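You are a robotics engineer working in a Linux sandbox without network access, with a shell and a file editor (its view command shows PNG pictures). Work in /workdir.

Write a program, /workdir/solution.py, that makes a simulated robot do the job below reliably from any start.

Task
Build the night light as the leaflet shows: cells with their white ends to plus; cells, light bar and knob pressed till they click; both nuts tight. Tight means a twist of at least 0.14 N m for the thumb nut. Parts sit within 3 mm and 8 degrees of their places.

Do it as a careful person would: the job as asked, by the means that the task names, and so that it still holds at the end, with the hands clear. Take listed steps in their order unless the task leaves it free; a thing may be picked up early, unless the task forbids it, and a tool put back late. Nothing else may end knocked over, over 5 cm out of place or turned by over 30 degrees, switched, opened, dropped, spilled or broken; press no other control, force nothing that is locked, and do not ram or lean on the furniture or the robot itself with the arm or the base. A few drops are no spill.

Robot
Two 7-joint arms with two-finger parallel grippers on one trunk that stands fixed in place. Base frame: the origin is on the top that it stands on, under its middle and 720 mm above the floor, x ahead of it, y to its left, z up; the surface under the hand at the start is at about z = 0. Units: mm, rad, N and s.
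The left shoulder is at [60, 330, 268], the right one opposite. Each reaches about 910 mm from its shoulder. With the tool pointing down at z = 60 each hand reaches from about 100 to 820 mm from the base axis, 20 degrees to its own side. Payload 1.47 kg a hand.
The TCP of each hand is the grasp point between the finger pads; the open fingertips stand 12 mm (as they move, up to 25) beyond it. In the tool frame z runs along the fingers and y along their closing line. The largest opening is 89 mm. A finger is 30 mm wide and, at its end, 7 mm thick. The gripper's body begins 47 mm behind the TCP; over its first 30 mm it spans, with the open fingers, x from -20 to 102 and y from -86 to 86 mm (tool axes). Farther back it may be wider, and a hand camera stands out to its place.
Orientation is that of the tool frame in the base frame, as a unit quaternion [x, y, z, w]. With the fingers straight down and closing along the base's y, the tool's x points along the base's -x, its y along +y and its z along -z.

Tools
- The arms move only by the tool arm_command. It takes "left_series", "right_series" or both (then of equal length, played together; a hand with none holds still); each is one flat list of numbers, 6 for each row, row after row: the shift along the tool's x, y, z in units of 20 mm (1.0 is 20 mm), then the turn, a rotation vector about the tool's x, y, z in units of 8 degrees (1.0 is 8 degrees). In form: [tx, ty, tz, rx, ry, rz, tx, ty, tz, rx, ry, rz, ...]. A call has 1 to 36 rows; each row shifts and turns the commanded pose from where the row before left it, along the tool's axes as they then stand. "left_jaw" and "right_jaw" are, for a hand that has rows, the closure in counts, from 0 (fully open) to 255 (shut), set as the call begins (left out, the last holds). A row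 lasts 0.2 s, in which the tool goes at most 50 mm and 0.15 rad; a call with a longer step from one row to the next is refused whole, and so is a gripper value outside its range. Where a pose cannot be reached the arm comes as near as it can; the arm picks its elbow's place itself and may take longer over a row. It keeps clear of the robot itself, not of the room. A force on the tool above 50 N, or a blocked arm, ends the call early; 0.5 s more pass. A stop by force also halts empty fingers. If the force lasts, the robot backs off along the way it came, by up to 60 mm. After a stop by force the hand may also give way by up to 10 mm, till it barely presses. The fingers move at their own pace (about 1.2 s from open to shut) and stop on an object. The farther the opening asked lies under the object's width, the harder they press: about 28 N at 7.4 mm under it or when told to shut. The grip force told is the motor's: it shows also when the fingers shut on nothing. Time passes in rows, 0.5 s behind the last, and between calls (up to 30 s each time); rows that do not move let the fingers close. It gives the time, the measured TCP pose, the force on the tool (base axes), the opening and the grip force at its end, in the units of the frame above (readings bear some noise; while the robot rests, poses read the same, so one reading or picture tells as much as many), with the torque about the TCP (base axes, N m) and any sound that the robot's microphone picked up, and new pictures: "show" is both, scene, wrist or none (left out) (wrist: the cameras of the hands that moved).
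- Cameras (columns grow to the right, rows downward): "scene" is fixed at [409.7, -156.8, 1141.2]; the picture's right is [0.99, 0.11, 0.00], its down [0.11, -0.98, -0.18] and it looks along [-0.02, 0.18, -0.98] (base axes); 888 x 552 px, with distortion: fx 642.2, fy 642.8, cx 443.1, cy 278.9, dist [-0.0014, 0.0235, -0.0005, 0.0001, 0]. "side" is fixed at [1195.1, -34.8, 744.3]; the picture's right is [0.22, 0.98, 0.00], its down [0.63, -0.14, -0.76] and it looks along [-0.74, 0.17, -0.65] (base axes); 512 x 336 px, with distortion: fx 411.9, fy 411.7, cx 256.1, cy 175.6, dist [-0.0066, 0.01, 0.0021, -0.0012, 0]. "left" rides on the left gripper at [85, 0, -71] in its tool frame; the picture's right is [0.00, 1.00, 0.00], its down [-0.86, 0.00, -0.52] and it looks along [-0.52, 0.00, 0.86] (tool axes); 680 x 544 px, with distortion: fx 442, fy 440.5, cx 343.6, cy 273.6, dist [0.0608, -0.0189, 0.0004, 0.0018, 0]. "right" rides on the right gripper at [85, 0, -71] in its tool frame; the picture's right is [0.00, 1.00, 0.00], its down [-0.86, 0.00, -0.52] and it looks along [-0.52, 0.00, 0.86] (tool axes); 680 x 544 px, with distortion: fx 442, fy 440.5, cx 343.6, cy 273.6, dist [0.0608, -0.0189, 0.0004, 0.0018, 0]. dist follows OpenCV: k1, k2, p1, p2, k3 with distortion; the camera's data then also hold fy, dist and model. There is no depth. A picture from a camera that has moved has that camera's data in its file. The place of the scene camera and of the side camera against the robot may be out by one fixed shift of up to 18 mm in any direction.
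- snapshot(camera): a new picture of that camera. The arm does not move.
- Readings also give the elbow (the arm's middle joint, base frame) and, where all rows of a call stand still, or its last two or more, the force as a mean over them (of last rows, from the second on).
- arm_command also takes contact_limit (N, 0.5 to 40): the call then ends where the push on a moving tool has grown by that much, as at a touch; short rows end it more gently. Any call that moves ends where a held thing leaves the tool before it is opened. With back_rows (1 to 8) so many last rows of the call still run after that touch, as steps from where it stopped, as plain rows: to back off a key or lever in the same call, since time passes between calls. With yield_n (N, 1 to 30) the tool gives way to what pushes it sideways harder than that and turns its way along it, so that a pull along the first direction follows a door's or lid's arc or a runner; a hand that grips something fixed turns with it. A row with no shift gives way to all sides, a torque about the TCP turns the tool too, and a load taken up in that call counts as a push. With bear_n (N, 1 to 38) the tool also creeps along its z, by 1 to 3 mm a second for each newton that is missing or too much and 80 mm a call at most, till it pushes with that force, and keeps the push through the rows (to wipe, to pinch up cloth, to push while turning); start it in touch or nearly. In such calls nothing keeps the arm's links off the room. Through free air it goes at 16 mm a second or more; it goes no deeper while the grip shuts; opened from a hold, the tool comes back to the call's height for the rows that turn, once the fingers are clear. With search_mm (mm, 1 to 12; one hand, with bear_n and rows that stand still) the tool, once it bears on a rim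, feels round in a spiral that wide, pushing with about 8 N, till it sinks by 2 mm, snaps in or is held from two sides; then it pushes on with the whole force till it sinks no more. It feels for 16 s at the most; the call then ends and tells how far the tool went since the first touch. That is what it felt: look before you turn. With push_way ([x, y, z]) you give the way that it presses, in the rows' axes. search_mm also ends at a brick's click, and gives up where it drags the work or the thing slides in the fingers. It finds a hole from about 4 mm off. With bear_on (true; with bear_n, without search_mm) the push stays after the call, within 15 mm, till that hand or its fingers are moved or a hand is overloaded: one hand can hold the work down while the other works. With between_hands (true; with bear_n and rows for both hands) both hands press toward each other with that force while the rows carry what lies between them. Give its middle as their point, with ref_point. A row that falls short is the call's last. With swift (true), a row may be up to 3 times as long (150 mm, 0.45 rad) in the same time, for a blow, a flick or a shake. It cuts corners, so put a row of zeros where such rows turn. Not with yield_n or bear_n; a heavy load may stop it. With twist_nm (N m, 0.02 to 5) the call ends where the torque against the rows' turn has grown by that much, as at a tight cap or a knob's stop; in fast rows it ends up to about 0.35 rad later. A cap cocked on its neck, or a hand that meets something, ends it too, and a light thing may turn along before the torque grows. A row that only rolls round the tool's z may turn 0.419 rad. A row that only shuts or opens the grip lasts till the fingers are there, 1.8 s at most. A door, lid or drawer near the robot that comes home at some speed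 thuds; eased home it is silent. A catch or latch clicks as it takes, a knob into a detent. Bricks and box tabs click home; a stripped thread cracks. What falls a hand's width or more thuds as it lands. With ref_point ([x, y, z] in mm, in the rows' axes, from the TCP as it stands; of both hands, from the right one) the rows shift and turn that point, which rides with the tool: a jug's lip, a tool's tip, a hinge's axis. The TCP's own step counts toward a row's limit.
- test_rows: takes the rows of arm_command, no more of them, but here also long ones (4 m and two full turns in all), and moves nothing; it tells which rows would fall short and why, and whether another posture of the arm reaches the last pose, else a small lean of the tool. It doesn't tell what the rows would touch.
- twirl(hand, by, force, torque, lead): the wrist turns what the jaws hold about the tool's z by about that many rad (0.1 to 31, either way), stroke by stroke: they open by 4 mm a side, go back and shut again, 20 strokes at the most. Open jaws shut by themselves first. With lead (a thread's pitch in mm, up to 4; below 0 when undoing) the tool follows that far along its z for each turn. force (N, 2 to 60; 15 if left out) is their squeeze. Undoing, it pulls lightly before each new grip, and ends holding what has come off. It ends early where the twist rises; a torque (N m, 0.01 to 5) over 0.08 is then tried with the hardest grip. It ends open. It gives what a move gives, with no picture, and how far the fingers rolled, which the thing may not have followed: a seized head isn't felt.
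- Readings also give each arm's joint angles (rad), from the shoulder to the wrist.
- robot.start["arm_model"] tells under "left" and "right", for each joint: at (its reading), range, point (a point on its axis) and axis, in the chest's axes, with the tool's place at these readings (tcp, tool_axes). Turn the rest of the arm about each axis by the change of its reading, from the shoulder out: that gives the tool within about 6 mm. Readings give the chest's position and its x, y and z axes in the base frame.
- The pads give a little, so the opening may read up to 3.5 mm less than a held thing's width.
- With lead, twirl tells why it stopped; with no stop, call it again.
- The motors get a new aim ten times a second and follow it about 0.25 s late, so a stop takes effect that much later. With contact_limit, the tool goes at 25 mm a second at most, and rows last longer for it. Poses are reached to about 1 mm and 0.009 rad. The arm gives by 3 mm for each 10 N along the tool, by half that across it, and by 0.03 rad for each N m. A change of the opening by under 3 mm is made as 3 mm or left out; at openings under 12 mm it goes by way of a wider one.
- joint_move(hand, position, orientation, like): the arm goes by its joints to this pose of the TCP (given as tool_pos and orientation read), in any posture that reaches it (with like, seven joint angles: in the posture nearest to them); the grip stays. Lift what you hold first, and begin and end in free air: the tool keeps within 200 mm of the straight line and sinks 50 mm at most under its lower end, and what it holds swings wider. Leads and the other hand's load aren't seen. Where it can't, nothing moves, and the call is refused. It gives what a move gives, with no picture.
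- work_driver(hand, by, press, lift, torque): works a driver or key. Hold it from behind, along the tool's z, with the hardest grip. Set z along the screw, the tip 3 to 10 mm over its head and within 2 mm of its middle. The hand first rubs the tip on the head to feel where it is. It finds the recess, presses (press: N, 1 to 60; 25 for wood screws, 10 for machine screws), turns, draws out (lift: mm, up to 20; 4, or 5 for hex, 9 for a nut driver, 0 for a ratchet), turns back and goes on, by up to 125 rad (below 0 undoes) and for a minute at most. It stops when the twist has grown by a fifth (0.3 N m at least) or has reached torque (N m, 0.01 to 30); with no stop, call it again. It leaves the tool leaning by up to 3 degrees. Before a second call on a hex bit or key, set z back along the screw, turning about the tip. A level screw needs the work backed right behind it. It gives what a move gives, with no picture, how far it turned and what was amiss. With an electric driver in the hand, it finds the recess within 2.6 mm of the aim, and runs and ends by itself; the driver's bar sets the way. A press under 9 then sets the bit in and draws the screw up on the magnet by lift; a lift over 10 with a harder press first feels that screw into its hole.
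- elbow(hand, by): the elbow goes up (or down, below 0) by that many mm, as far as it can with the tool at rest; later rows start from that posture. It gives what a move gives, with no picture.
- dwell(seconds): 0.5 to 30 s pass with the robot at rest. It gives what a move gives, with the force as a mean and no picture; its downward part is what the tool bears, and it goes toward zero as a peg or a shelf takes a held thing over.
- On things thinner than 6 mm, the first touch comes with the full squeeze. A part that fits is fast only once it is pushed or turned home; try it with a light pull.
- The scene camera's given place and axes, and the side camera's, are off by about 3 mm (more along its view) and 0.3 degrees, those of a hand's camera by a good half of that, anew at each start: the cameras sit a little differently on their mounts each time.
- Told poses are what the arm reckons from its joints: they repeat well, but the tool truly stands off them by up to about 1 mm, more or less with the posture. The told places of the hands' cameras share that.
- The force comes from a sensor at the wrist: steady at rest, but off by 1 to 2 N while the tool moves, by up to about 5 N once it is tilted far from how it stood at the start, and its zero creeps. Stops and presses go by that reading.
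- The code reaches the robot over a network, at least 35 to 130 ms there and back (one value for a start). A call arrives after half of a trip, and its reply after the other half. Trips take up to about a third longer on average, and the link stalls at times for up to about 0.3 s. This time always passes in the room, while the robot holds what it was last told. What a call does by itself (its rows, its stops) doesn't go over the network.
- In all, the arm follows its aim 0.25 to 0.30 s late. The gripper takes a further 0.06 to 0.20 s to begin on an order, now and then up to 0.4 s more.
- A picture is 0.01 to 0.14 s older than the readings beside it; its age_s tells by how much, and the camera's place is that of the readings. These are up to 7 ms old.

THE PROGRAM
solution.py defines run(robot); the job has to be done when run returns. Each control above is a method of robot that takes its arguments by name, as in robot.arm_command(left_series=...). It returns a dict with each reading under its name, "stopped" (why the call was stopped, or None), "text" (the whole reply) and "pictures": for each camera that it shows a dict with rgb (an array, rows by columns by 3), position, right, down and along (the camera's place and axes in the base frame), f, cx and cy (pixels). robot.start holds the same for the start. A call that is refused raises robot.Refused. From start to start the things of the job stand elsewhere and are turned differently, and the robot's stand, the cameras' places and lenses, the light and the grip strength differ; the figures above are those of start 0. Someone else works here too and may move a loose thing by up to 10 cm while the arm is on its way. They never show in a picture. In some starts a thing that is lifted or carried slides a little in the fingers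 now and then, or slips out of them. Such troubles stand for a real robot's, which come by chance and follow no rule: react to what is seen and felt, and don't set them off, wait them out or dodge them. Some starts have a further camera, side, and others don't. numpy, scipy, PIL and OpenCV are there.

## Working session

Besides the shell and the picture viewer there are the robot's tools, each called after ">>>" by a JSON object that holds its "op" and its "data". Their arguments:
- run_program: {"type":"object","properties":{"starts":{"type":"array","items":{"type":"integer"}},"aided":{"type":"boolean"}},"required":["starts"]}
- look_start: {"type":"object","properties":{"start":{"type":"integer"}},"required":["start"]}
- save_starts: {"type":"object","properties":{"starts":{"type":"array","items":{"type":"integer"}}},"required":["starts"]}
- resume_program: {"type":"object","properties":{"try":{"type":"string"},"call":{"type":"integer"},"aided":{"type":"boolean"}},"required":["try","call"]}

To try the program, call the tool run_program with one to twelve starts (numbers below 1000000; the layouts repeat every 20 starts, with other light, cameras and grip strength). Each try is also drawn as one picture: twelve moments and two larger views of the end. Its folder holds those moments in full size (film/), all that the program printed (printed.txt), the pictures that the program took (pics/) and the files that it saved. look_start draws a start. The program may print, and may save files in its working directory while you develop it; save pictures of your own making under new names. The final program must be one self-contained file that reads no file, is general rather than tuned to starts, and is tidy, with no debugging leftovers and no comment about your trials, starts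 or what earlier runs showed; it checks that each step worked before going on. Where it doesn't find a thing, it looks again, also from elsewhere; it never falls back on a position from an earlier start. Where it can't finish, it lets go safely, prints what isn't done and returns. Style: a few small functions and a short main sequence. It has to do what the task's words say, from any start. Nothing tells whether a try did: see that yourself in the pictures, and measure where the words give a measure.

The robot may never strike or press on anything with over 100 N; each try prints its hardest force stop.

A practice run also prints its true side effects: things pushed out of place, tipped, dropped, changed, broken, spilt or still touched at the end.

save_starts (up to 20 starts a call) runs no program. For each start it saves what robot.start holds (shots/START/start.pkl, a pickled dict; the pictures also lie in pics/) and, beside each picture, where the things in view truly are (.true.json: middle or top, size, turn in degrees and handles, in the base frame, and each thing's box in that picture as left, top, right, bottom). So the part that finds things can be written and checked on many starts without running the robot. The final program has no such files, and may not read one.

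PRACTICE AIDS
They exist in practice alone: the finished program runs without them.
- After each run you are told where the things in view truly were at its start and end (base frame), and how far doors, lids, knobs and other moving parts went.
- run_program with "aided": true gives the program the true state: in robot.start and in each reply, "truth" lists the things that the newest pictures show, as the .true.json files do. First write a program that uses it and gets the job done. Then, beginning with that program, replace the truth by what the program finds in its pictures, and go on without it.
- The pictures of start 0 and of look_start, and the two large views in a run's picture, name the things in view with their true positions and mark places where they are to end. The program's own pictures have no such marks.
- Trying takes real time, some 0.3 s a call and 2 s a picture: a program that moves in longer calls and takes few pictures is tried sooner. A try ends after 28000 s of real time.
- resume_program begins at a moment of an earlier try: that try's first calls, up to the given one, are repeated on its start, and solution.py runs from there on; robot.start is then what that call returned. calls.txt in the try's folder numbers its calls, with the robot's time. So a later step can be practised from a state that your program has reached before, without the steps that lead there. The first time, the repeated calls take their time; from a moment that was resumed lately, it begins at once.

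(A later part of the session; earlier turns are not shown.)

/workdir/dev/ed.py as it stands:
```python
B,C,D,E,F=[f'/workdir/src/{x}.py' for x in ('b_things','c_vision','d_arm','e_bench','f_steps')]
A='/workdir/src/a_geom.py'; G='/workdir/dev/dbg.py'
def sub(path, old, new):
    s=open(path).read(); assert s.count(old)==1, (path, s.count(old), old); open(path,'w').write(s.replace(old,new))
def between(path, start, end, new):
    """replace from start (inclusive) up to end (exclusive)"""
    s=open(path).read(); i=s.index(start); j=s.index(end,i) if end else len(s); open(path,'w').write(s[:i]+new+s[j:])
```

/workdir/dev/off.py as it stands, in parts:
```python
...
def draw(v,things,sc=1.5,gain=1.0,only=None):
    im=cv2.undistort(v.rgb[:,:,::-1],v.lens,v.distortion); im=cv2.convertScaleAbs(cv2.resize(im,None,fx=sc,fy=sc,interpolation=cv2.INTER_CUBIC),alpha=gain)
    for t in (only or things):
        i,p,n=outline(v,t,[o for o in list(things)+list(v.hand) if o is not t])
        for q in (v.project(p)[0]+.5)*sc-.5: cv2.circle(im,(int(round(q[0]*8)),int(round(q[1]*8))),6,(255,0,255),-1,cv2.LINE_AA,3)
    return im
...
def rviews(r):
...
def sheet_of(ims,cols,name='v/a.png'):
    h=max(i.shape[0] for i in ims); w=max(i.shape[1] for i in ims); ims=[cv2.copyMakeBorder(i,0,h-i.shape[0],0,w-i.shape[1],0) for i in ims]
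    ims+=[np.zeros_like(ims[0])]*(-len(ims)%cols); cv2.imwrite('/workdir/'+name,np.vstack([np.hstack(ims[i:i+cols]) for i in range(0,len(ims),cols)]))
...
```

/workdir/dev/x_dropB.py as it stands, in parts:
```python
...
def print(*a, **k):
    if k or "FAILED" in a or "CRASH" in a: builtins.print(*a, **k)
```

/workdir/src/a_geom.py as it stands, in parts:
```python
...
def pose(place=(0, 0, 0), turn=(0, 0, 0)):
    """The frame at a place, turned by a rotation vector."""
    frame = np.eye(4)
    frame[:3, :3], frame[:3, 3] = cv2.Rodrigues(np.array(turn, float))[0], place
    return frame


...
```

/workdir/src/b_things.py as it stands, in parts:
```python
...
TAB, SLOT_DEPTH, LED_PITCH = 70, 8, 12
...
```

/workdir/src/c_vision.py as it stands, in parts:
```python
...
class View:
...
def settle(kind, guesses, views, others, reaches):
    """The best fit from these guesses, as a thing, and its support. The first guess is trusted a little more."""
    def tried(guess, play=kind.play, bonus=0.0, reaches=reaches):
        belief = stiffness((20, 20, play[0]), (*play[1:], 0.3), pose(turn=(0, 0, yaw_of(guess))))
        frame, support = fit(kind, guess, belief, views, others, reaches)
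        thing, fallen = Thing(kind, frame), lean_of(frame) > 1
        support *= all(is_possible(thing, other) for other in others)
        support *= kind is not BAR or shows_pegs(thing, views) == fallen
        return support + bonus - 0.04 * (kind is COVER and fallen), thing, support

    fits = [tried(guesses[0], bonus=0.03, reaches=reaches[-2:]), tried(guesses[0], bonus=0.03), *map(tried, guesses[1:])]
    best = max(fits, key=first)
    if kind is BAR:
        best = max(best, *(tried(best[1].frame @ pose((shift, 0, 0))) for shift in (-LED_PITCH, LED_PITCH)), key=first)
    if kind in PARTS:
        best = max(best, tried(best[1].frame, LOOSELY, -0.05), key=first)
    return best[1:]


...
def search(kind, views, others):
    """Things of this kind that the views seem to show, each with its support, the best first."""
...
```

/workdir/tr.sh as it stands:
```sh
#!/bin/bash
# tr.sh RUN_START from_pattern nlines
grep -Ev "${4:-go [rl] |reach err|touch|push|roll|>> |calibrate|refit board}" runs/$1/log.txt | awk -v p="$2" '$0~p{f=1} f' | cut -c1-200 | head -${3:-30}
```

View /workdir/v/a.png

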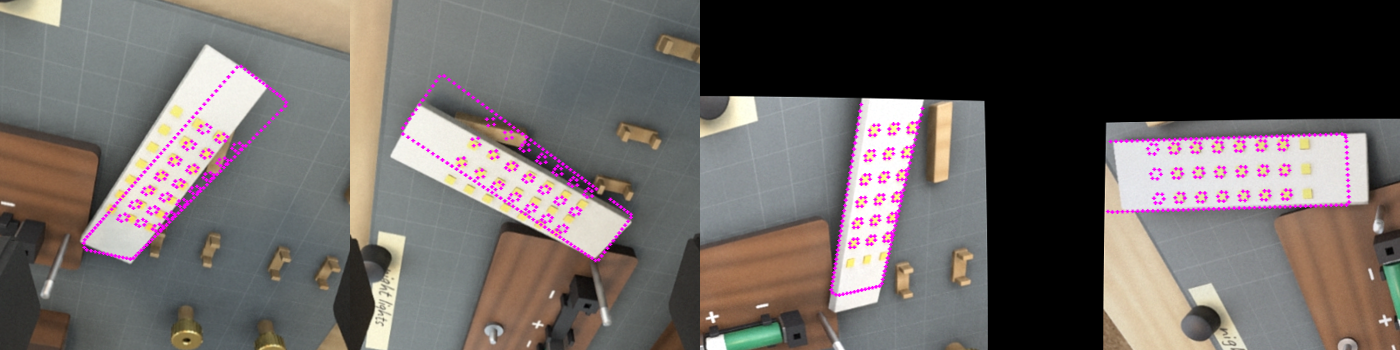

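```bash
cd /workdir; PYTHONPATH=dev python - <<'EOF'
from ed import *
sub(C,'''        best = max(best, *(tried(best[1].frame @ pose((shift, 0, 0))) for shift in (-LED_PITCH, LED_PITCH)), key=first)''','''        best = max(best, *(tried(best[1].frame @ pose((n * LED_PITCH, 0, 0))) for n in (0, -1, 1)), key=first)''')
EOF
./tr.sh 029_start172 "plan forest" 75 "go [rl] |>> |roll|calibrate|refit board" | cut -c1-170
```

```text
#537 1041s plan forest panel direct 0.6 left gap 17 grip [-0.0 -0.0 42.9] z [0.00 0.00 -1.00] tool z [0.01 0.00 -1.00]
#537 1041s plan forest panel passing inf 
#543 1050s    reach err [-0.1 0.3 0.5] l [579.4 305.5 79.2] gap 16.8 F [0.0 0.0 0.0] Mz 0.0
#544 1053s    touch False l [580.0 305.3 51.4] gap 16.8 F [0.6 -0.1 0.2] Mz 0.01
#545 1055s picked forest panel last look 0.89 [580.1 305.2 37.6] yaw 89.9 lean 0.7 in tool [0.1 0.0 13.8] gap 3.9 F [0.5 -0.2 0.4]
#550 1063s   held 0.82 in tool [0.1 -0.1 13.8] turn [-0.0 -0.0 0.0] [469.0 100.8 120.9] yaw 88.9 lean 0.2 | d [0.0 -0.2 -0.1] yaw 89 tilt 0
#550 1063s   refit base n1 0.94 [516.1 99.2 38.9] yaw 88.7 lean 0.0 | d [0.1 -0.8 -0.1] yaw 88 tilt 0
#552 1065s   held 0.84 in tool [0.1 -0.1 13.8] turn [-0.0 -0.0 0.0] [513.2 99.6 105.0] yaw 88.9 lean 0.1 | d [0.2 0.6 0.0] yaw 89 tilt 0
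#552 1065s   refit base n2 0.94 [516.2 99.4 38.7] yaw 88.6 lean 0.0 | d [0.2 -0.6 -0.3] yaw 88 tilt 0
#553 1066s    reach err [-0.0 -0.4 0.4] l [507.3 99.3 115.6] gap 3.9 F [0.0 0.0 0.0] Mz 0.01
#554 1068s    touch True l [507.6 99.9 99.5] gap 3.9 F [-0.3 -0.4 0.1] Mz 0.0
#555 1070s    tapped [0.1 -0.1 14.1]
#556 1071s    reach err [0.4 0.0 -0.1] l [513.7 99.6 109.4] gap 3.9 F [0.0 0.0 0.0] Mz 0.0
#557 1073s    touch True l [513.5 99.2 99.3] gap 3.9 F [-0.5 0.2 1.2] Mz 0.0
#558 1074s    push 4 l [513.3 99.7 99.0] gap 3.9 F [-0.4 -0.2 3.8] Mz 0.0
#559 1076s    touch True l [513.3 100.0 98.1] gap 3.9 F [-0.1 0.0 0.1] Mz 0.01
#560 1077s    push 4 l [512.6 100.3 98.2] gap 3.9 F [2.4 0.5 1.4] Mz 0.02
#561 1078s    touch True l [512.5 100.5 97.8] gap 3.9 F [0.7 0.5 0.8] Mz 0.01
#562 1079s    push 4 l [512.3 100.8 97.9] gap 3.9 F [1.3 0.3 3.0] Mz -0.01
#565 1083s   held 0.73 in tool [0.1 0.0 13.6] turn [0.1 0.0 -0.0] [513.6 99.5 105.3] yaw 88.6 lean 0.3 | d [-0.4 0.5 6.3] yaw 89 tilt 1
#565 1083s   refit base n2 0.53 [516.1 99.2 38.9] yaw 88.7 lean 0.0 | d [2.1 -1.8 -0.1] yaw 88 tilt 0
#566 1084s    reach err [0.1 -0.1 0.5] l [507.4 99.4 115.8] gap 3.9 F [0.0 0.0 0.0] Mz 0.0
#567 1086s    touch True l [508.2 99.4 106.2] gap 3.9 F [0.2 0.4 0.8] Mz 0.01
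#568 1087s    tapped [0.1 0.0 20.5]
#569 1088s    reach err [-0.3 0.2 0.1] l [513.0 98.6 116.3] gap 3.9 F [0.0 0.0 0.0] Mz 0.0
#570 1090s    touch True l [512.7 98.4 105.9] gap 3.9 F [-0.2 0.1 0.8] Mz 0.0
#571 1091s    push 4 l [512.8 98.5 105.7] gap 3.9 F [0.1 -0.3 2.7] Mz 0.01
#572 1092s    touch True l [512.6 98.4 105.6] gap 3.9 F [-0.3 0.3 0.5] Mz 0.0
#573 1094s    push 4 l [512.1 99.0 105.8] gap 3.9 F [-0.2 0.2 3.3] Mz 0.0
#574 1095s    touch True l [511.8 99.1 105.7] gap 3.9 F [-0.3 0.3 0.5] Mz 0.0
#575 1096s    push 4 l [511.6 99.5 105.8] gap 3.9 F [-0.4 -0.1 3.3] Mz 0.0
#578 1100s   held 0.73 in tool [0.1 -0.0 13.6] turn [0.0 0.0 0.0] [513.6 99.5 111.2] yaw 88.6 lean 0.1 | d [0.6 0.5 6.2] yaw 89 tilt 0
#578 1100s   refit base n2 0.52 [516.1 99.2 38.9] yaw 88.7 lean 0.0 | d [2.1 -1.8 -0.1] yaw 88 tilt 0
#579 1102s    reach err [-0.0 -0.2 0.3] l [507.2 99.3 115.5] gap 3.9 F [0.0 0.0 0.0] Mz 0.01
#580 1104s    touch True l [507.8 99.4 105.9] gap 3.9 F [0.3 0.7 1.3] Mz 0.0
#581 1106s    tapped [0.1 -0.0 20.2]
#583 1108s    reach err [-0.2 -0.3 0.1] l [513.1 100.1 116.0] gap 3.9 F [0.0 0.0 0.0] Mz -0.01
#584 1110s    touch True l [513.2 100.3 106.2] gap 3.9 F [0.2 -0.1 0.6] Mz 0.01
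#585 1111s    push 4 l [513.4 100.2 106.1] gap 3.9 F [-0.2 -0.6 3.4] Mz 0.0
#586 1112s    touch True l [512.9 101.0 106.0] gap 3.9 F [-0.1 0.2 1.1] Mz -0.01
#587 1113s    push 4 l [512.4 100.7 105.8] gap 3.9 F [1.1 0.0 3.2] Mz 0.03
#588 1114s    touch True l [512.1 101.2 105.9] gap 3.9 F [-0.2 0.0 0.9] Mz 0.0
#589 1115s    push 4 l [510.7 101.7 103.8] gap 3.9 F [0.5 -0.4 0.0] Mz 0.01
#592 1119s   held 0.69 in tool [0.1 -0.0 13.8] turn [0.0 0.0 -0.0] [513.2 99.2 111.3] yaw 89.0 lean 0.3 | d [0.2 0.2 11.3] yaw 89 tilt 0
#592 1119s   refit base n2 0.52 [516.1 99.2 38.9] yaw 88.7 lean 0.0 | d [2.1 -1.8 -0.1] yaw 88 tilt 0
#593 1120s    reach err [-0.1 0.4 0.1] l [507.1 99.9 115.6] gap 3.9 F [0.0 0.0 0.0] Mz 0.01
#594 1122s    touch True l [508.1 99.5 110.6] gap 3.9 F [-0.4 -0.2 0.4] Mz 0.01
#595 1124s    tapped [0.1 -0.0 24.9]
#599 1127s    reach err [-0.2 -0.5 -0.4] l [512.1 98.9 120.2] gap 3.9 F [0.0 0.0 0.0] Mz 0.0
#600 1130s    touch True l [512.3 98.9 110.3] gap 3.9 F [0.5 0.1 0.8] Mz 0.01
#601 1131s    push 4 l [512.1 99.3 110.2] gap 3.9 F [0.1 -0.2 3.5] Mz 0.01
#602 1132s    touch True l [512.5 99.2 110.3] gap 3.9 F [0.3 0.2 0.7] Mz 0.01
#603 1133s    push 4 l [511.9 99.9 110.5] gap 3.9 F [0.5 -0.6 3.3] Mz 0.02
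#604 1134s    touch True l [511.8 100.1 110.4] gap 3.9 F [0.2 0.3 0.7] Mz 0.01
#605 1135s    push 4 l [511.1 100.2 110.6] gap 3.9 F [-0.3 0.1 3.5] Mz -0.01
#608 1139s   held 0.69 in tool [0.1 -0.0 13.7] turn [0.0 0.0 -0.0] [513.1 99.7 115.4] yaw 88.8 lean 0.4 | d [0.1 0.7 11.4] yaw 89 tilt 0
#608 1139s   refit base n2 0.51 [516.1 99.2 38.9] yaw 88.7 lean 0.0 | d [2.1 -1.8 -0.1] yaw 89 tilt 0
#609 1140s    reach err [-0.3 -0.1 0.3] l [506.9 99.4 115.7] gap 3.9 F [0.0 0.0 0.0] Mz 0.01
#610 1142s    touch True l [507.7 99.0 110.4] gap 3.9 F [0.1 0.3 0.6] Mz 0.0
#611 1143s    tapped [0.1 -0.0 24.7]
#615 1147s    reach err [0.3 -0.5 0.1] l [514.5 98.8 120.5] gap 3.9 F [0.0 0.0 0.0] Mz 0.0
#616 1149s    touch True l [515.1 98.7 110.6] gap 3.9 F [0.0 0.4 0.9] Mz 0.01
#617 1151s    push 4 l [514.6 99.2 110.6] gap 3.9 F [-0.1 -0.6 3.3] Mz 0.0
#618 1152s    touch True l [514.2 99.5 110.8] gap 3.9 F [0.2 0.1 0.9] Mz 0.0
#619 1153s    push 4 l [514.0 99.3 110.8] gap 3.9 F [0.1 -0.7 3.4] Mz 0.0
#620 1154s    touch True l [513.4 100.5 110.8] gap 3.9 F [0.0 0.3 1.0] Mz 0.01
#621 1155s    push 4 l [513.5 100.2 110.7] gap 3.9 F [0.0 -0.3 3.4] Mz 0.0
#624 1159s   held 0.69 in tool [0.1 -0.0 13.7] turn [0.0 0.0 -0.0] [513.1 99.6 115.4] yaw 88.7 lean 0.2 | d [0.1 0.6 11.4] yaw 89 tilt 0
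#624 1159s   refit base n2 0.51 [516.1 99.2 39.0] yaw 88.7 lean 0.0 | d [2.1 -1.8 -0.0] yaw 88 tilt 0
#626 1161s    reach err [-0.1 0.4 -0.0] l [507.1 99.9 115.4] gap 3.9 F [0.0 0.0 0.0] Mz 0.0
#627 1163s    touch True l [507.9 99.0 110.5] gap 3.9 F [-0.3 0.3 0.5] Mz 0.0
#628 1164s    tapped [0.1 -0.0 24.8]
#630 1166s    reach err [0.1 0.4 -0.0] l [513.3 97.8 120.5] gap 3.9 F [0.0 0.0 0.0] Mz 0.0
#631 1168s    touch True l [513.8 97.4 110.6] gap 3.9 F [0.0 -0.4 0.6] Mz 0.01
#632 1170s    push 4 l [513.0 97.8 110.5] gap 3.9 F [0.2 0.1 3.6] Mz -0.01
```

```bash
cd /workdir; grep -B8 -A8 "found no way" runs/029_start174/log.txt | cut -c1-170 | head -24; grep -B6 -A6 "cover is not where" runs/029_start166/log.txt | cut -c1-170;  grep -B6 -A6 "cell is not where" runs/029_start172/log.txt | cut -c1-170
```

```text
#527 1003s seat? knob inf miss [-358.2 -28.8 -19.5]
#527 1003s plan knob direct inf 
#527 1003s plan knob detour 16.2 left gap 34 grip [-22.7 -0.0 6.4] z [0.91 0.00 0.42] tool z [-0.28 0.29 -0.91]
#527 1003s plan knob detour 16.2 left gap 34 grip [-22.7 -0.0 6.4] z [0.91 0.00 0.42] tool z [-0.28 0.29 -0.91]
#529 1011s    go l [116 -76 74] q [1.3 0.3 -0.0 2.1 0.2 1.1 -2.8] links 45
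#533 1016s    reach err [0.1 -0.1 0.8] l [107.1 -69.0 48.5] gap 34.5 F [0.0 0.0 0.0] Mz -0.02
#534 1018s    touch False l [102.1 -64.2 32.5] gap 34.5 F [0.0 0.1 0.2] Mz -0.01
#535 1020s picked knob last look 0.49 [101.5 -63.3 10.4] yaw -46.3 lean 90.8 in tool [-7.9 0.0 20.7] gap 21.5 F [0.2 0.0 0.5]
#539 1024s REFUSED joint_move it found no way there; nothing moved
#539 1024s !!! TROUBLE the arm found no way 
#540 1025s    go l [102 -64 68] q [1.3 0.3 0.0 2.2 0.2 1.1 -2.8] links 45
#541 1027s    reach err [0.0 0.2 -0.1] l [102.1 -64.0 50.7] gap 21.5 F [0.0 0.0 0.0] Mz -0.01
#542 1030s     >> stopped in row 12 (left hand): the force on the tool changed by as much as was asked; the commanded pose now lies on the row's line, as far along as the
#542 1030s    touch True l [101.8 -63.9 32.5] gap 21.5 F [0.1 0.1 0.3] Mz -0.01
#544 1033s released
#546 1036s    go l [397 -36 189] q [0.8 0.1 0.0 2.0 0.0 1.0 -1.8] links 45
#549 1041s    go l [464 -54 189] q [0.8 0.3 -0.0 1.7 0.0 1.1 -0.3] links 45
#550 1042s   refit board n2 0.51 [418.7 8.0 13.8] yaw 44.8 lean 0.0 | d [1.7 1.0 -0.2] yaw 45 tilt 0
#304 548s   refit base n2 0.69 [504.7 92.9 38.4] yaw 81.2 lean 0.0 | d [-0.3 -0.1 -0.6] yaw 81 tilt 0
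#304 548s   refit cover n2 0.81 [384.9 100.0 28.3] yaw 90.0 lean 0.1 | d [-0.1 0.0 -0.7] yaw 90 tilt 0
#304 548s seat? cover inf miss [-102.0 4.4 -10.1]
#304 548s plan cover direct 0.3 right gap 72 grip [0.0 0.0 37.2] z [0.00 -0.00 -1.00] tool z [-0.00 0.00 -1.00]
#304 548s plan cover passing inf 
#306 552s    go r [385 100 92] q [0.9 0.4 -0.0 1.9 0.0 0.8 -0.7] links 45
#307 552s !!! TROUBLE the cover is not where it was 
#308 555s    go r [463 117 189] q [0.8 0.5 0.1 1.5 -0.0 1.2 -1.8] links 45
#311 563s    go r [480 51 189] q [0.8 0.4 -0.0 1.7 0.0 1.1 2.8] links 45
#312 563s   refit board n2 0.66 [489.9 99.9 12.6] yaw 90.0 lean 0.0 | d [-0.1 -0.1 -1.4] yaw 90 tilt 0
#312 563s   refit base n2 0.70 [504.7 92.9 38.3] yaw 81.2 lean 0.0 | d [-0.3 -0.1 -0.7] yaw 81 tilt 0
#313 565s    go r [384 55 172] q [0.8 0.2 0.1 2.0 -0.0 1.0 2.5] links 45
#315 568s    go r [429 100 172] q [0.8 0.4 0.0 1.7 -0.0 1.0 0.9] links 45
#24 66s seat? cell inf miss [-29.6 -344.6 -24.0]
#24 66s plan cell direct inf 
#24 66s plan cell detour 2.4 right gap 62 grip [0.0 9.0 26.4] z [-0.00 -0.00 -1.00] tool z [-0.00 -0.01 -1.00]
#24 66s plan cell detour 2.4 right gap 62 grip [0.0 9.0 26.4] z [-0.00 -0.00 -1.00] tool z [-0.00 -0.01 -1.00]
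#29 77s    go l [260 470 420] q [0.6 -1.0 -0.5 2.1 -0.4 2.0 0.7] links 45
#32 82s    go r [474 -223 71] q [0.3 0.1 -0.1 2.4 -0.0 0.6 -1.4] links 45
#33 83s !!! TROUBLE the cell is not where it was 
#35 86s    go r [521 102 197] q [0.7 0.4 0.0 1.7 0.1 0.8 -0.4] links 45
#38 91s    go r [478 125 189] q [0.8 0.5 0.0 1.4 -0.0 1.2 -1.8] links 45
#39 92s   refit board n2 0.49 [489.5 100.6 13.1] yaw 90.0 lean 0.0 | d [-0.5 0.6 -0.9] yaw 90 tilt 0
#39 92s   refit light bar n2 0.65 [652.8 120.2 11.6] yaw -126.1 lean 4.3 | d [-0.2 0.2 -0.4] yaw 54 tilt 4
#39 92s   refit base n2 0.81 [519.9 99.7 37.9] yaw 90.2 lean 0.0 | d [-0.1 -0.3 -1.1] yaw 90 tilt 0
#42 96s    go r [470 -210 86] q [0.3 0.1 -0.0 2.4 0.0 0.7 -1.8] links 45
```

```bash
cd /workdir; cat > dev/ins.py <<'EOF'
import sys,re,glob,collections
tot=collections.defaultdict(list)
for f in sorted(g for a in sys.argv[1:] for g in glob.glob(f'/workdir/runs/{a}*/log.txt')):
    kind=None; n=0; t=0
    for l in open(f):
        m=re.search(r'picked (.*) last look',l)
        if m: kind=m.group(1); n=0; t=0
        if ' held ' in l and 'in tool' in l: n+=1; t=0
        if 'touch' in l and 'stopped' not in l: t+=1
        if kind and ('released' in l or 'TROUBLE' in l):
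            if n>1: tot[kind].append((n-1,t,f.split('/')[3][-3:]))
            kind=None
for k,v in tot.items(): print(k,len(v),'touches',dict(collections.Counter(t for n,t,s in v if n==1)),'retries',[(s,n) for n,t,s in v if n>1])
EOF
python dev/ins.py 015 017 020 029
```

```text
cell 60 touches {1: 59, 2: 1} retries []
light bar 30 touches {1: 29} retries [('147', 5)]
cover 35 touches {1: 30, 2: 3, 3: 2} retries []
thumb nut 59 touches {1: 44, 2: 10} retries [('t62', 6), ('t74', 7), ('t75', 7), ('142', 2), ('174', 5)]
knob 32 touches {1: 24, 2: 2} retries [('t74', 7), ('t74', 7), ('t74', 7), ('t74', 7), ('t74', 7), ('t74', 7)]
forest panel 29 touches {1: 5, 2: 18, 3: 4} retries [('107', 3), ('172', 7)]
mountain panel 26 touches {1: 4, 2: 17} retries [('t75', 2), ('163', 2), ('164', 2), ('173', 2), ('178', 2)]
sun panel 24 touches {1: 4, 2: 16, 4: 1, 3: 1} retries [('142', 2), ('175', 6)]
```

```bash
cd /workdir; for s in 163 164 173 178; do echo == $s; ./tr.sh 029_start$s "picked mountain" 24 "go [rl] |>> |roll|calibrate|refit board|n1 " | cut -c1-150 | sed -n 3,22p | grep -v "^.*released" | sed -E 's/ gap [0-9.]+//; s/turn \[[^]]*\] //; s/ +/ /g'; done
```

```text
== 163
#564 1100s held 0.88 in tool [0.8 -0.1 49.2] [426.8 0.4 118.4] yaw 43.1 lean 0.2 | d [0.8 0.4 5.4] yaw 43 tilt 1
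#564 1100s refit base n2 0.76 [438.7 -12.3 38.5] yaw 43.1 lean 0.0 | d [-0.3 -0.3 -0.5] yaw 43 tilt 0
#565 1101s reach err [0.1 -0.3 -0.0] l [422.2 4.2 163.9] F [0.0 0.0 0.0] Mz -0.02
#566 1103s touch True l [422.5 3.9 154.8] F [-0.2 0.0 0.9] Mz -0.01
#567 1104s tapped [0.8 -0.1 56.0]
#569 1106s reach err [0.2 -0.0 -0.4] l [426.4 0.1 164.4] F [0.0 0.0 0.0] Mz -0.02
#570 1109s touch True l [426.4 -0.5 153.7] F [0.0 0.3 0.7] Mz -0.02
#571 1110s push 4 l [426.0 0.1 153.6] F [0.7 -0.2 3.4] Mz -0.04
#572 1111s touch True l [426.0 -0.5 153.6] F [0.6 0.1 0.6] Mz -0.02
#573 1112s push 4 l [426.0 0.6 153.8] F [0.9 -0.4 3.5] Mz -0.04
#574 1114s touch True l [425.6 0.3 153.8] F [0.6 -0.3 0.8] Mz -0.03
#575 1115s push 4 l [425.6 0.9 153.7] F [0.6 -0.6 3.5] Mz -0.07
#578 1118s held 0.87 in tool [0.8 0.1 48.6] [426.6 0.9 124.8] yaw 43.0 lean 0.3 | d [0.6 -0.1 5.8] yaw 43 tilt 1
#578 1118s refit base n2 0.76 [438.8 -12.2 38.5] yaw 43.1 lean 0.0 | d [-0.2 -0.2 -0.5] yaw 43 tilt 0
#579 1120s reach err [0.0 -0.1 -0.3] l [422.1 4.6 163.1] F [0.0 0.0 0.0] Mz -0.01
#580 1122s touch True l [422.5 4.0 154.9] F [-0.2 -0.4 0.5] Mz -0.02
#581 1123s tapped [0.8 0.1 56.1]
#585 1127s reach err [0.2 -0.1 0.5] l [427.2 0.9 165.4] F [0.0 0.0 0.0] Mz -0.03
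#586 1130s touch True l [427.3 1.0 146.7] F [0.5 -0.2 0.7] Mz -0.04
== 164
#570 1093s held 0.90 in tool [-0.4 -0.2 47.9] [427.6 0.7 118.2] yaw 44.2 lean 0.2 | d [0.6 -0.3 1.2] yaw 44 tilt 0
#570 1093s refit base n2 0.69 [439.6 -12.4 38.2] yaw 44.2 lean 0.0 | d [-0.4 -1.4 -0.8] yaw 44 tilt 0
#573 1096s reach err [0.1 -0.0 0.2] l [423.4 5.1 162.6] F [0.0 0.0 0.0] Mz 0.0
#574 1099s touch True l [423.6 4.7 149.6] F [-0.2 0.0 0.8] Mz 0.01
#575 1100s tapped [-0.4 -0.2 51.1]
#576 1101s reach err [-0.1 0.4 0.0] l [427.4 1.2 159.6] F [0.0 0.0 0.0] Mz 0.0
#577 1104s touch True l [428.0 0.9 148.8] F [-0.2 0.4 0.7] Mz 0.0
#578 1105s push 4 l [427.0 1.6 149.0] F [0.5 0.8 3.6] Mz 0.01
#579 1106s touch True l [426.8 1.7 149.0] F [0.6 -0.2 0.9] Mz 0.0
#580 1107s push 4 l [426.7 1.9 149.0] F [0.6 0.1 3.6] Mz -0.03
#581 1108s touch True l [426.8 1.8 148.9] F [0.7 -0.4 0.9] Mz 0.0
#582 1110s push 4 l [426.7 1.8 148.9] F [1.2 -0.1 3.6] Mz -0.02
#585 1113s held 0.88 in tool [-0.4 -0.1 47.8] [427.5 0.5 120.8] yaw 44.2 lean 0.2 | d [0.5 0.5 1.8] yaw 44 tilt 0
#585 1113s refit base n2 0.69 [439.7 -12.2 38.5] yaw 44.3 lean 0.0 | d [-0.3 -1.2 -0.5] yaw 44 tilt 0
#589 1118s reach err [0.5 -0.3 -0.2] l [423.8 5.1 162.4] F [0.0 0.0 0.0] Mz 0.01
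#590 1120s touch True l [423.3 5.3 149.7] F [-0.4 -0.1 0.9] Mz 0.01
#591 1121s tapped [-0.4 -0.1 51.0]
#592 1122s reach err [0.3 0.0 -0.1] l [428.5 1.8 159.6] F [0.0 0.0 0.0] Mz 0.0
#593 1126s touch True l [428.7 1.5 140.7] F [-0.2 -0.2 0.6] Mz 0.02
== 173
#551 1086s held 0.91 in tool [0.1 -0.2 47.4] [423.4 3.1 118.0] yaw 44.6 lean 0.2 | d [-0.6 0.1 1.0] yaw 44 tilt 0
#551 1086s refit base n2 0.78 [435.7 -9.6 38.3] yaw 44.4 lean 0.0 | d [-1.3 1.4 -0.7] yaw 44 tilt 0
#552 1088s reach err [0.3 0.2 0.4] l [419.4 7.3 162.4] F [0.0 0.0 0.0] Mz 0.0
#553 1090s touch True l [419.5 6.9 147.8] F [-0.4 -0.1 1.0] Mz -0.01
#554 1092s tapped [0.1 -0.2 49.2]
#556 1094s reach err [0.2 0.3 0.0] l [423.5 3.2 157.8] F [0.0 0.0 0.0] Mz -0.01
#557 1096s touch True l [424.0 3.0 147.5] F [0.2 0.0 0.9] Mz -0.01
#558 1097s push 4 l [423.7 3.3 147.5] F [0.9 -0.2 3.5] Mz -0.01
#559 1098s touch True l [423.5 3.3 147.5] F [0.4 0.2 0.9] Mz 0.0
#560 1099s push 4 l [423.4 3.8 147.5] F [-0.1 0.3 4.3] Mz 0.01
#561 1101s touch True l [423.3 4.0 147.5] F [0.2 -0.2 1.0] Mz -0.02
#562 1102s push 4 l [422.9 4.6 147.4] F [-0.4 -0.6 3.7] Mz -0.02
#565 1106s held 0.90 in tool [0.1 -0.2 47.3] [423.4 2.6 120.0] yaw 44.3 lean 0.1 | d [-0.6 -0.4 0.0] yaw 44 tilt 0
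#565 1106s refit base n2 0.76 [435.6 -9.9 38.1] yaw 44.4 lean 0.0 | d [-1.4 1.1 -0.9] yaw 44 tilt 0
#566 1107s reach err [0.4 -0.1 0.2] l [419.4 6.8 161.8] F [0.0 0.0 0.0] Mz -0.02
#567 1109s touch True l [419.5 6.5 147.4] F [0.1 0.1 0.7] Mz 0.01
#568 1110s tapped [0.1 -0.2 49.1]
#570 1112s reach err [-0.2 0.0 0.1] l [423.7 3.3 157.5] F [0.0 0.0 0.0] Mz 0.0
#571 1116s touch True l [424.0 2.9 138.9] F [0.4 -0.4 0.9] Mz 0.0
== 178
#633 1240s held 0.82 in tool [-0.0 0.0 48.6] [503.7 104.0 118.2] yaw 89.2 lean 0.2 | d [-0.3 0.0 0.2] yaw 89 tilt 0
#633 1240s refit base n2 0.71 [521.6 103.5 38.7] yaw 89.5 lean 0.0 | d [1.6 0.5 -0.3] yaw 90 tilt 0
#637 1244s reach err [0.6 -0.6 0.6] l [498.3 103.0 164.2] F [0.0 0.0 0.0] Mz -0.01
#638 1247s touch True l [498.3 102.9 148.9] F [0.0 0.0 0.9] Mz -0.01
#639 1248s tapped [-0.0 0.0 49.9]
#640 1249s reach err [0.0 0.1 0.3] l [503.7 103.7 159.2] F [0.0 0.0 0.0] Mz -0.02
#641 1252s touch True l [503.5 103.5 148.6] F [-0.1 0.2 1.2] Mz -0.02
#642 1253s push 4 l [503.2 104.6 148.9] F [-0.9 0.2 5.2] Mz 0.01
#643 1254s touch True l [503.2 105.1 148.9] F [-0.3 0.0 1.0] Mz -0.01
#644 1255s push 4 l [502.8 104.8 148.8] F [-0.2 -0.3 3.9] Mz -0.02
#645 1256s touch True l [502.0 104.8 148.7] F [0.6 0.0 1.8] Mz -0.03
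#646 1258s push 4 l [502.2 104.6 148.6] F [-0.1 -0.2 2.9] Mz 0.0
#649 1261s held 0.82 in tool [-0.0 0.0 48.4] [503.2 103.7 119.6] yaw 89.3 lean 0.0 | d [0.2 -0.3 0.6] yaw 89 tilt 0
#649 1261s refit base n2 0.72 [521.6 103.6 38.6] yaw 89.4 lean 0.0 | d [1.6 0.6 -0.4] yaw 90 tilt 0
#653 1266s reach err [-0.4 0.1 -0.2] l [497.3 103.7 163.1] F [0.0 0.0 0.0] Mz -0.02
#654 1268s touch True l [498.0 103.1 148.9] F [0.1 0.3 1.0] Mz -0.01
#655 1269s tapped [-0.0 0.0 50.0]
#657 1272s reach err [-0.3 -0.2 0.6] l [503.4 102.4 159.5] F [0.0 0.0 0.0] Mz -0.02
#658 1274s touch True l [503.5 102.3 140.3] F [0.1 0.1 0.7] Mz -0.02
```

```bash
cd /workdir/dev; grep -E "refit base" ../runs/029_start173/log.txt | tail -12 | cut -c1-130; cat > n12.py <<'EOF'
from off import *
ims=[]
for r,c in (('029_start173',551),('029_start178',633)):
    vs=rviews(r); i=[n for n,v in enumerate(vs) if v.call==c][0]
    T=vs[i+1].things
    for v in vs[i-1:i+1]:
        base=[t for t in T if t.kind.name=='base'][0]
        ims.append(draw(v,T,1.03,1.3,[base]))
sheet_of(ims,2)
EOF
python n12.py
```

```text
#481 974s   refit base n2 0.83 [436.8 -10.3 38.9] yaw 44.5 lean 0.0 | d [-0.2 0.7 -0.1] yaw 44 tilt 0
#500 1005s   refit base n2 0.70 [436.7 -10.8 39.3] yaw 44.4 lean 0.0 | d [-0.3 0.2 0.3] yaw 44 tilt 0
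#518 1034s   refit base n1 0.92 [436.0 -9.5 38.5] yaw 44.4 lean 0.0 | d [-1.0 1.5 -0.5] yaw 44 tilt 0
#520 1036s   refit base n2 0.90 [436.1 -9.8 38.0] yaw 44.5 lean 0.0 | d [-0.9 1.2 -1.0] yaw 44 tilt 0
#534 1058s   refit base n2 0.73 [436.2 -9.5 38.5] yaw 44.5 lean 0.0 | d [-0.8 1.5 -0.5] yaw 44 tilt 0
#549 1084s   refit base n1 0.75 [435.8 -9.3 38.6] yaw 44.5 lean 0.0 | d [-1.2 1.7 -0.4] yaw 44 tilt 0
#551 1086s   refit base n2 0.78 [435.7 -9.6 38.3] yaw 44.4 lean 0.0 | d [-1.3 1.4 -0.7] yaw 44 tilt 0
#565 1106s   refit base n2 0.76 [435.6 -9.9 38.1] yaw 44.4 lean 0.0 | d [-1.4 1.1 -0.9] yaw 44 tilt 0
#578 1126s   refit base n2 0.66 [436.3 -9.0 38.8] yaw 44.4 lean 0.0 | d [-0.7 2.0 -0.2] yaw 44 tilt 0
#595 1154s   refit base n1 0.65 [435.8 -9.3 38.7] yaw 44.5 lean 0.0 | d [-1.2 1.7 -0.3] yaw 44 tilt 0
#597 1156s   refit base n2 0.66 [435.7 -9.9 38.3] yaw 44.4 lean 0.0 | d [-1.3 1.1 -0.7] yaw 44 tilt 0
#615 1182s   refit base n2 0.64 [436.0 -8.9 38.9] yaw 44.4 lean 0.0 | d [-1.0 2.1 -0.1] yaw 44 tilt 0
```

View /workdir/v/a.png

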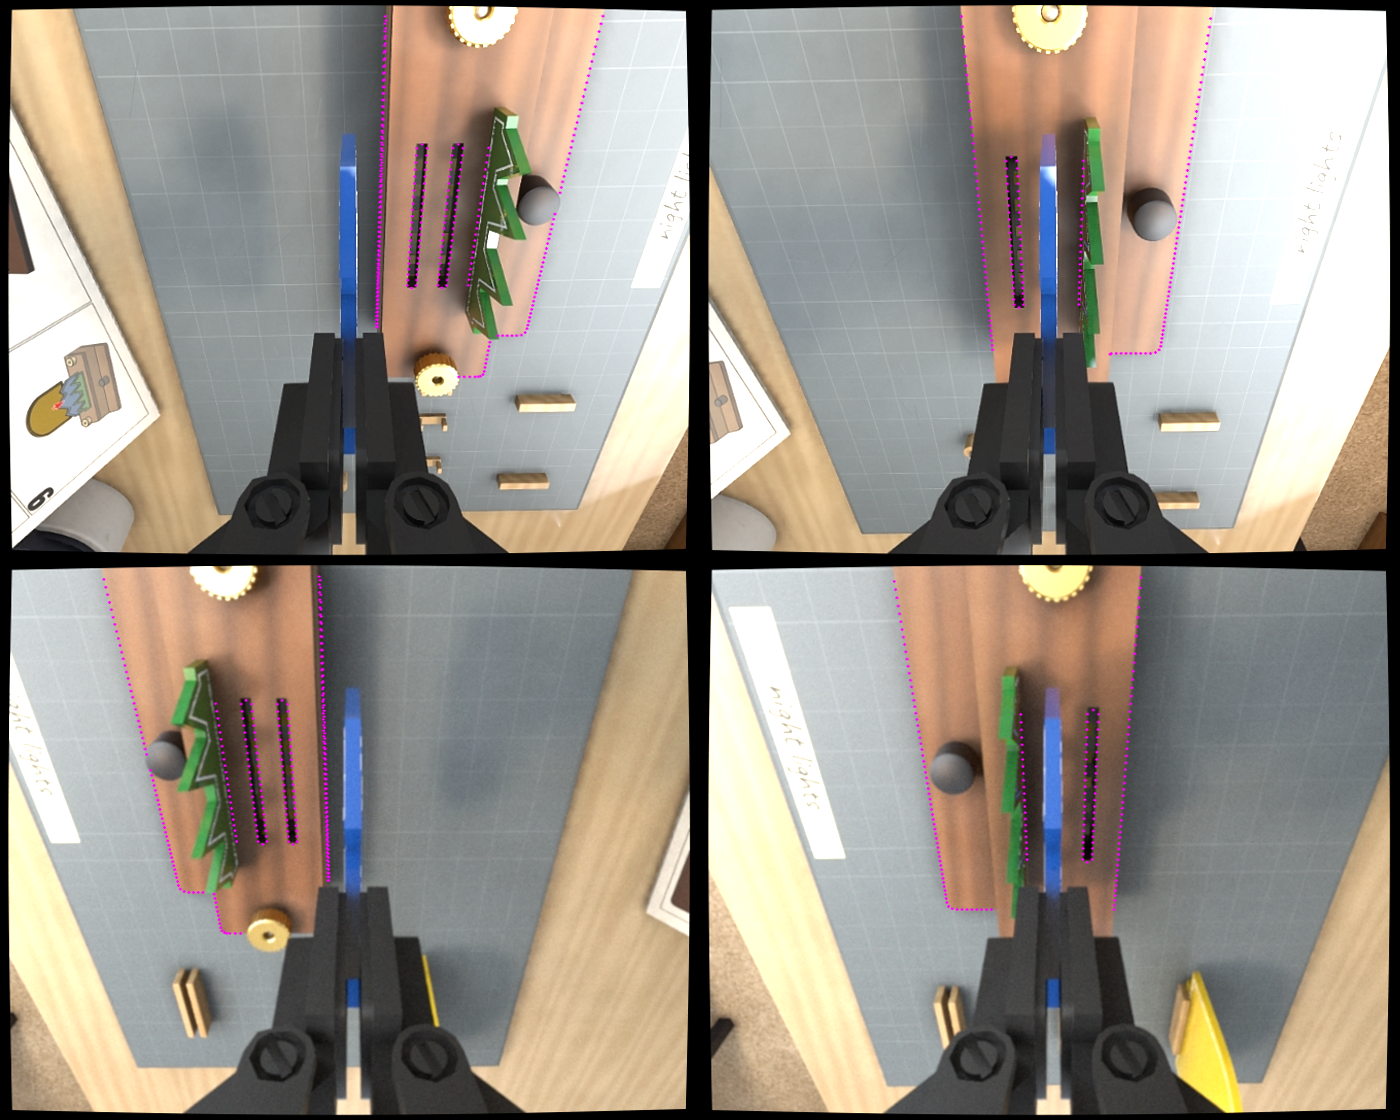

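```bash
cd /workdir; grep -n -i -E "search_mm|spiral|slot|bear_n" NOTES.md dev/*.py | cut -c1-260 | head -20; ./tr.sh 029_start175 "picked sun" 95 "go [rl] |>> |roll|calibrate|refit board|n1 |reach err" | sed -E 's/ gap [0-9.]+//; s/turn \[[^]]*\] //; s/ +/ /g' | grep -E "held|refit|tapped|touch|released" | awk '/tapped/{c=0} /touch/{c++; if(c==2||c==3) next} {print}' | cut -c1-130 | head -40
```

```text
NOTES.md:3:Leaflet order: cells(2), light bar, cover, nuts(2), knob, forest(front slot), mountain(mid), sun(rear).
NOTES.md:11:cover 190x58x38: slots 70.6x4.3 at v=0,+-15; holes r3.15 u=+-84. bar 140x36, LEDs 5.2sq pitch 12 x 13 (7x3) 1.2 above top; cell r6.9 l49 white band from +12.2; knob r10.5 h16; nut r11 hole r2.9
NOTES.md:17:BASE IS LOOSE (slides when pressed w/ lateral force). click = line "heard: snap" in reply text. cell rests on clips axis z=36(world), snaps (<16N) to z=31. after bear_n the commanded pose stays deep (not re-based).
dev/x5.py:23:        if L.T[2,3]>G[2,3]+4: L.bear(6,search_mm=3)
dev/xlib2.py:55:        r=s.send([[0]*6]*rows,bear_n=n,**k); s.aim=s.T.copy(); s.log(f'bear {n}'); return r
#704 1324s held 0.82 in tool [-0.0 -0.3 54.7] [380.9 44.3 150.9] yaw 45.5 lean 0.2 | d [0.9 1.3 -0.1] yaw 46 tilt 1
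#706 1326s held 0.80 in tool [-0.0 -0.3 54.4] [413.0 12.3 135.6] yaw 45.4 lean 0.2 | d [1.0 1.3 0.6] yaw 46 tilt 1
#706 1326s refit base n2 0.51 [435.8 -11.1 38.6] yaw 45.3 lean 0.0 | d [-1.2 0.9 -0.4] yaw 45 tilt 0
#708 1330s touch True l [409.2 15.5 171.8] F [-0.4 0.2 1.1] Mz 0.01
#709 1331s tapped [-0.0 -0.3 56.2]
#714 1338s touch True l [413.2 12.0 170.4] F [0.3 0.4 1.4] Mz 0.01
#722 1346s held 0.81 in tool [-0.0 -0.3 54.4] [412.5 12.1 136.5] yaw 45.1 lean 0.1 | d [0.5 1.1 0.5] yaw 45 tilt 1
#722 1346s refit base n2 0.47 [435.4 -10.5 38.7] yaw 45.6 lean 0.0 | d [-0.6 0.5 -0.3] yaw 46 tilt 0
#724 1350s touch True l [408.7 15.9 171.8] F [-0.3 0.1 1.3] Mz 0.02
#725 1352s tapped [-0.0 -0.3 56.1]
#729 1357s touch True l [413.6 12.7 170.3] F [0.2 0.0 1.3] Mz 0.01
#737 1366s held 0.81 in tool [-0.0 -0.3 54.4] [412.2 12.1 136.6] yaw 45.4 lean 0.2 | d [0.2 1.1 0.6] yaw 46 tilt 1
#737 1366s refit base n2 0.45 [435.4 -10.3 38.8] yaw 45.6 lean 0.0 | d [-0.6 0.7 -0.2] yaw 46 tilt 0
#740 1371s touch True l [408.1 15.6 171.9] F [-0.2 0.1 1.1] Mz 0.02
#741 1372s tapped [-0.0 -0.3 55.9]
#744 1376s touch True l [411.4 11.5 170.2] F [0.3 0.1 0.9] Mz 0.02
#752 1386s held 0.81 in tool [-0.0 -0.3 54.4] [411.9 12.5 137.2] yaw 45.6 lean 0.2 | d [0.9 0.5 0.2] yaw 46 tilt 1
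#752 1386s refit base n2 0.35 [435.5 -10.0 39.0] yaw 45.5 lean 0.0 | d [0.5 -0.0 -0.0] yaw 46 tilt 0
#757 1393s touch True l [408.7 15.8 172.0] F [-0.3 0.0 1.3] Mz 0.01
#758 1394s tapped [-0.0 -0.3 56.0]
#763 1400s touch True l [413.4 11.7 171.7] F [-0.1 0.0 1.2] Mz 0.01
#771 1411s held 0.80 in tool [-0.0 -0.3 54.4] [411.7 12.5 136.3] yaw 45.7 lean 0.1 | d [0.7 1.5 0.3] yaw 46 tilt 1
#771 1411s refit base n2 0.33 [435.5 -9.9 39.1] yaw 45.5 lean 0.0 | d [0.5 0.1 0.1] yaw 46 tilt 0
#773 1414s touch True l [408.3 16.0 171.6] F [-0.2 -0.2 1.2] Mz 0.01
#774 1416s tapped [-0.0 -0.3 55.6]
#777 1420s touch True l [411.8 13.1 170.2] F [0.0 0.2 1.2] Mz 0.0
#785 1429s held 0.80 in tool [-0.0 -0.3 54.4] [412.2 12.1 136.0] yaw 45.7 lean 0.1 | d [0.2 1.1 1.0] yaw 46 tilt 1
#785 1429s refit base n2 0.33 [435.5 -10.0 39.0] yaw 45.5 lean 0.0 | d [0.5 -0.0 0.0] yaw 46 tilt 0
#790 1436s touch True l [409.2 16.7 171.8] F [-0.1 0.0 1.3] Mz 0.01
#791 1437s tapped [-0.0 -0.3 55.8]
#794 1442s touch True l [413.5 14.1 163.4] F [-0.2 -0.1 0.9] Mz 0.02
#796 1445s released
#801 1452s refit base n2 0.53 [435.5 -8.2 38.9] yaw 46.4 lean 0.0 | d [0.5 1.8 -0.1] yaw 46 tilt 0
#801 1452s refit sun panel n2 0.83 [412.2 14.2 107.0] yaw 46.2 lean 0.2 | d [0.2 1.2 -1.0] yaw 46 tilt 0
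```

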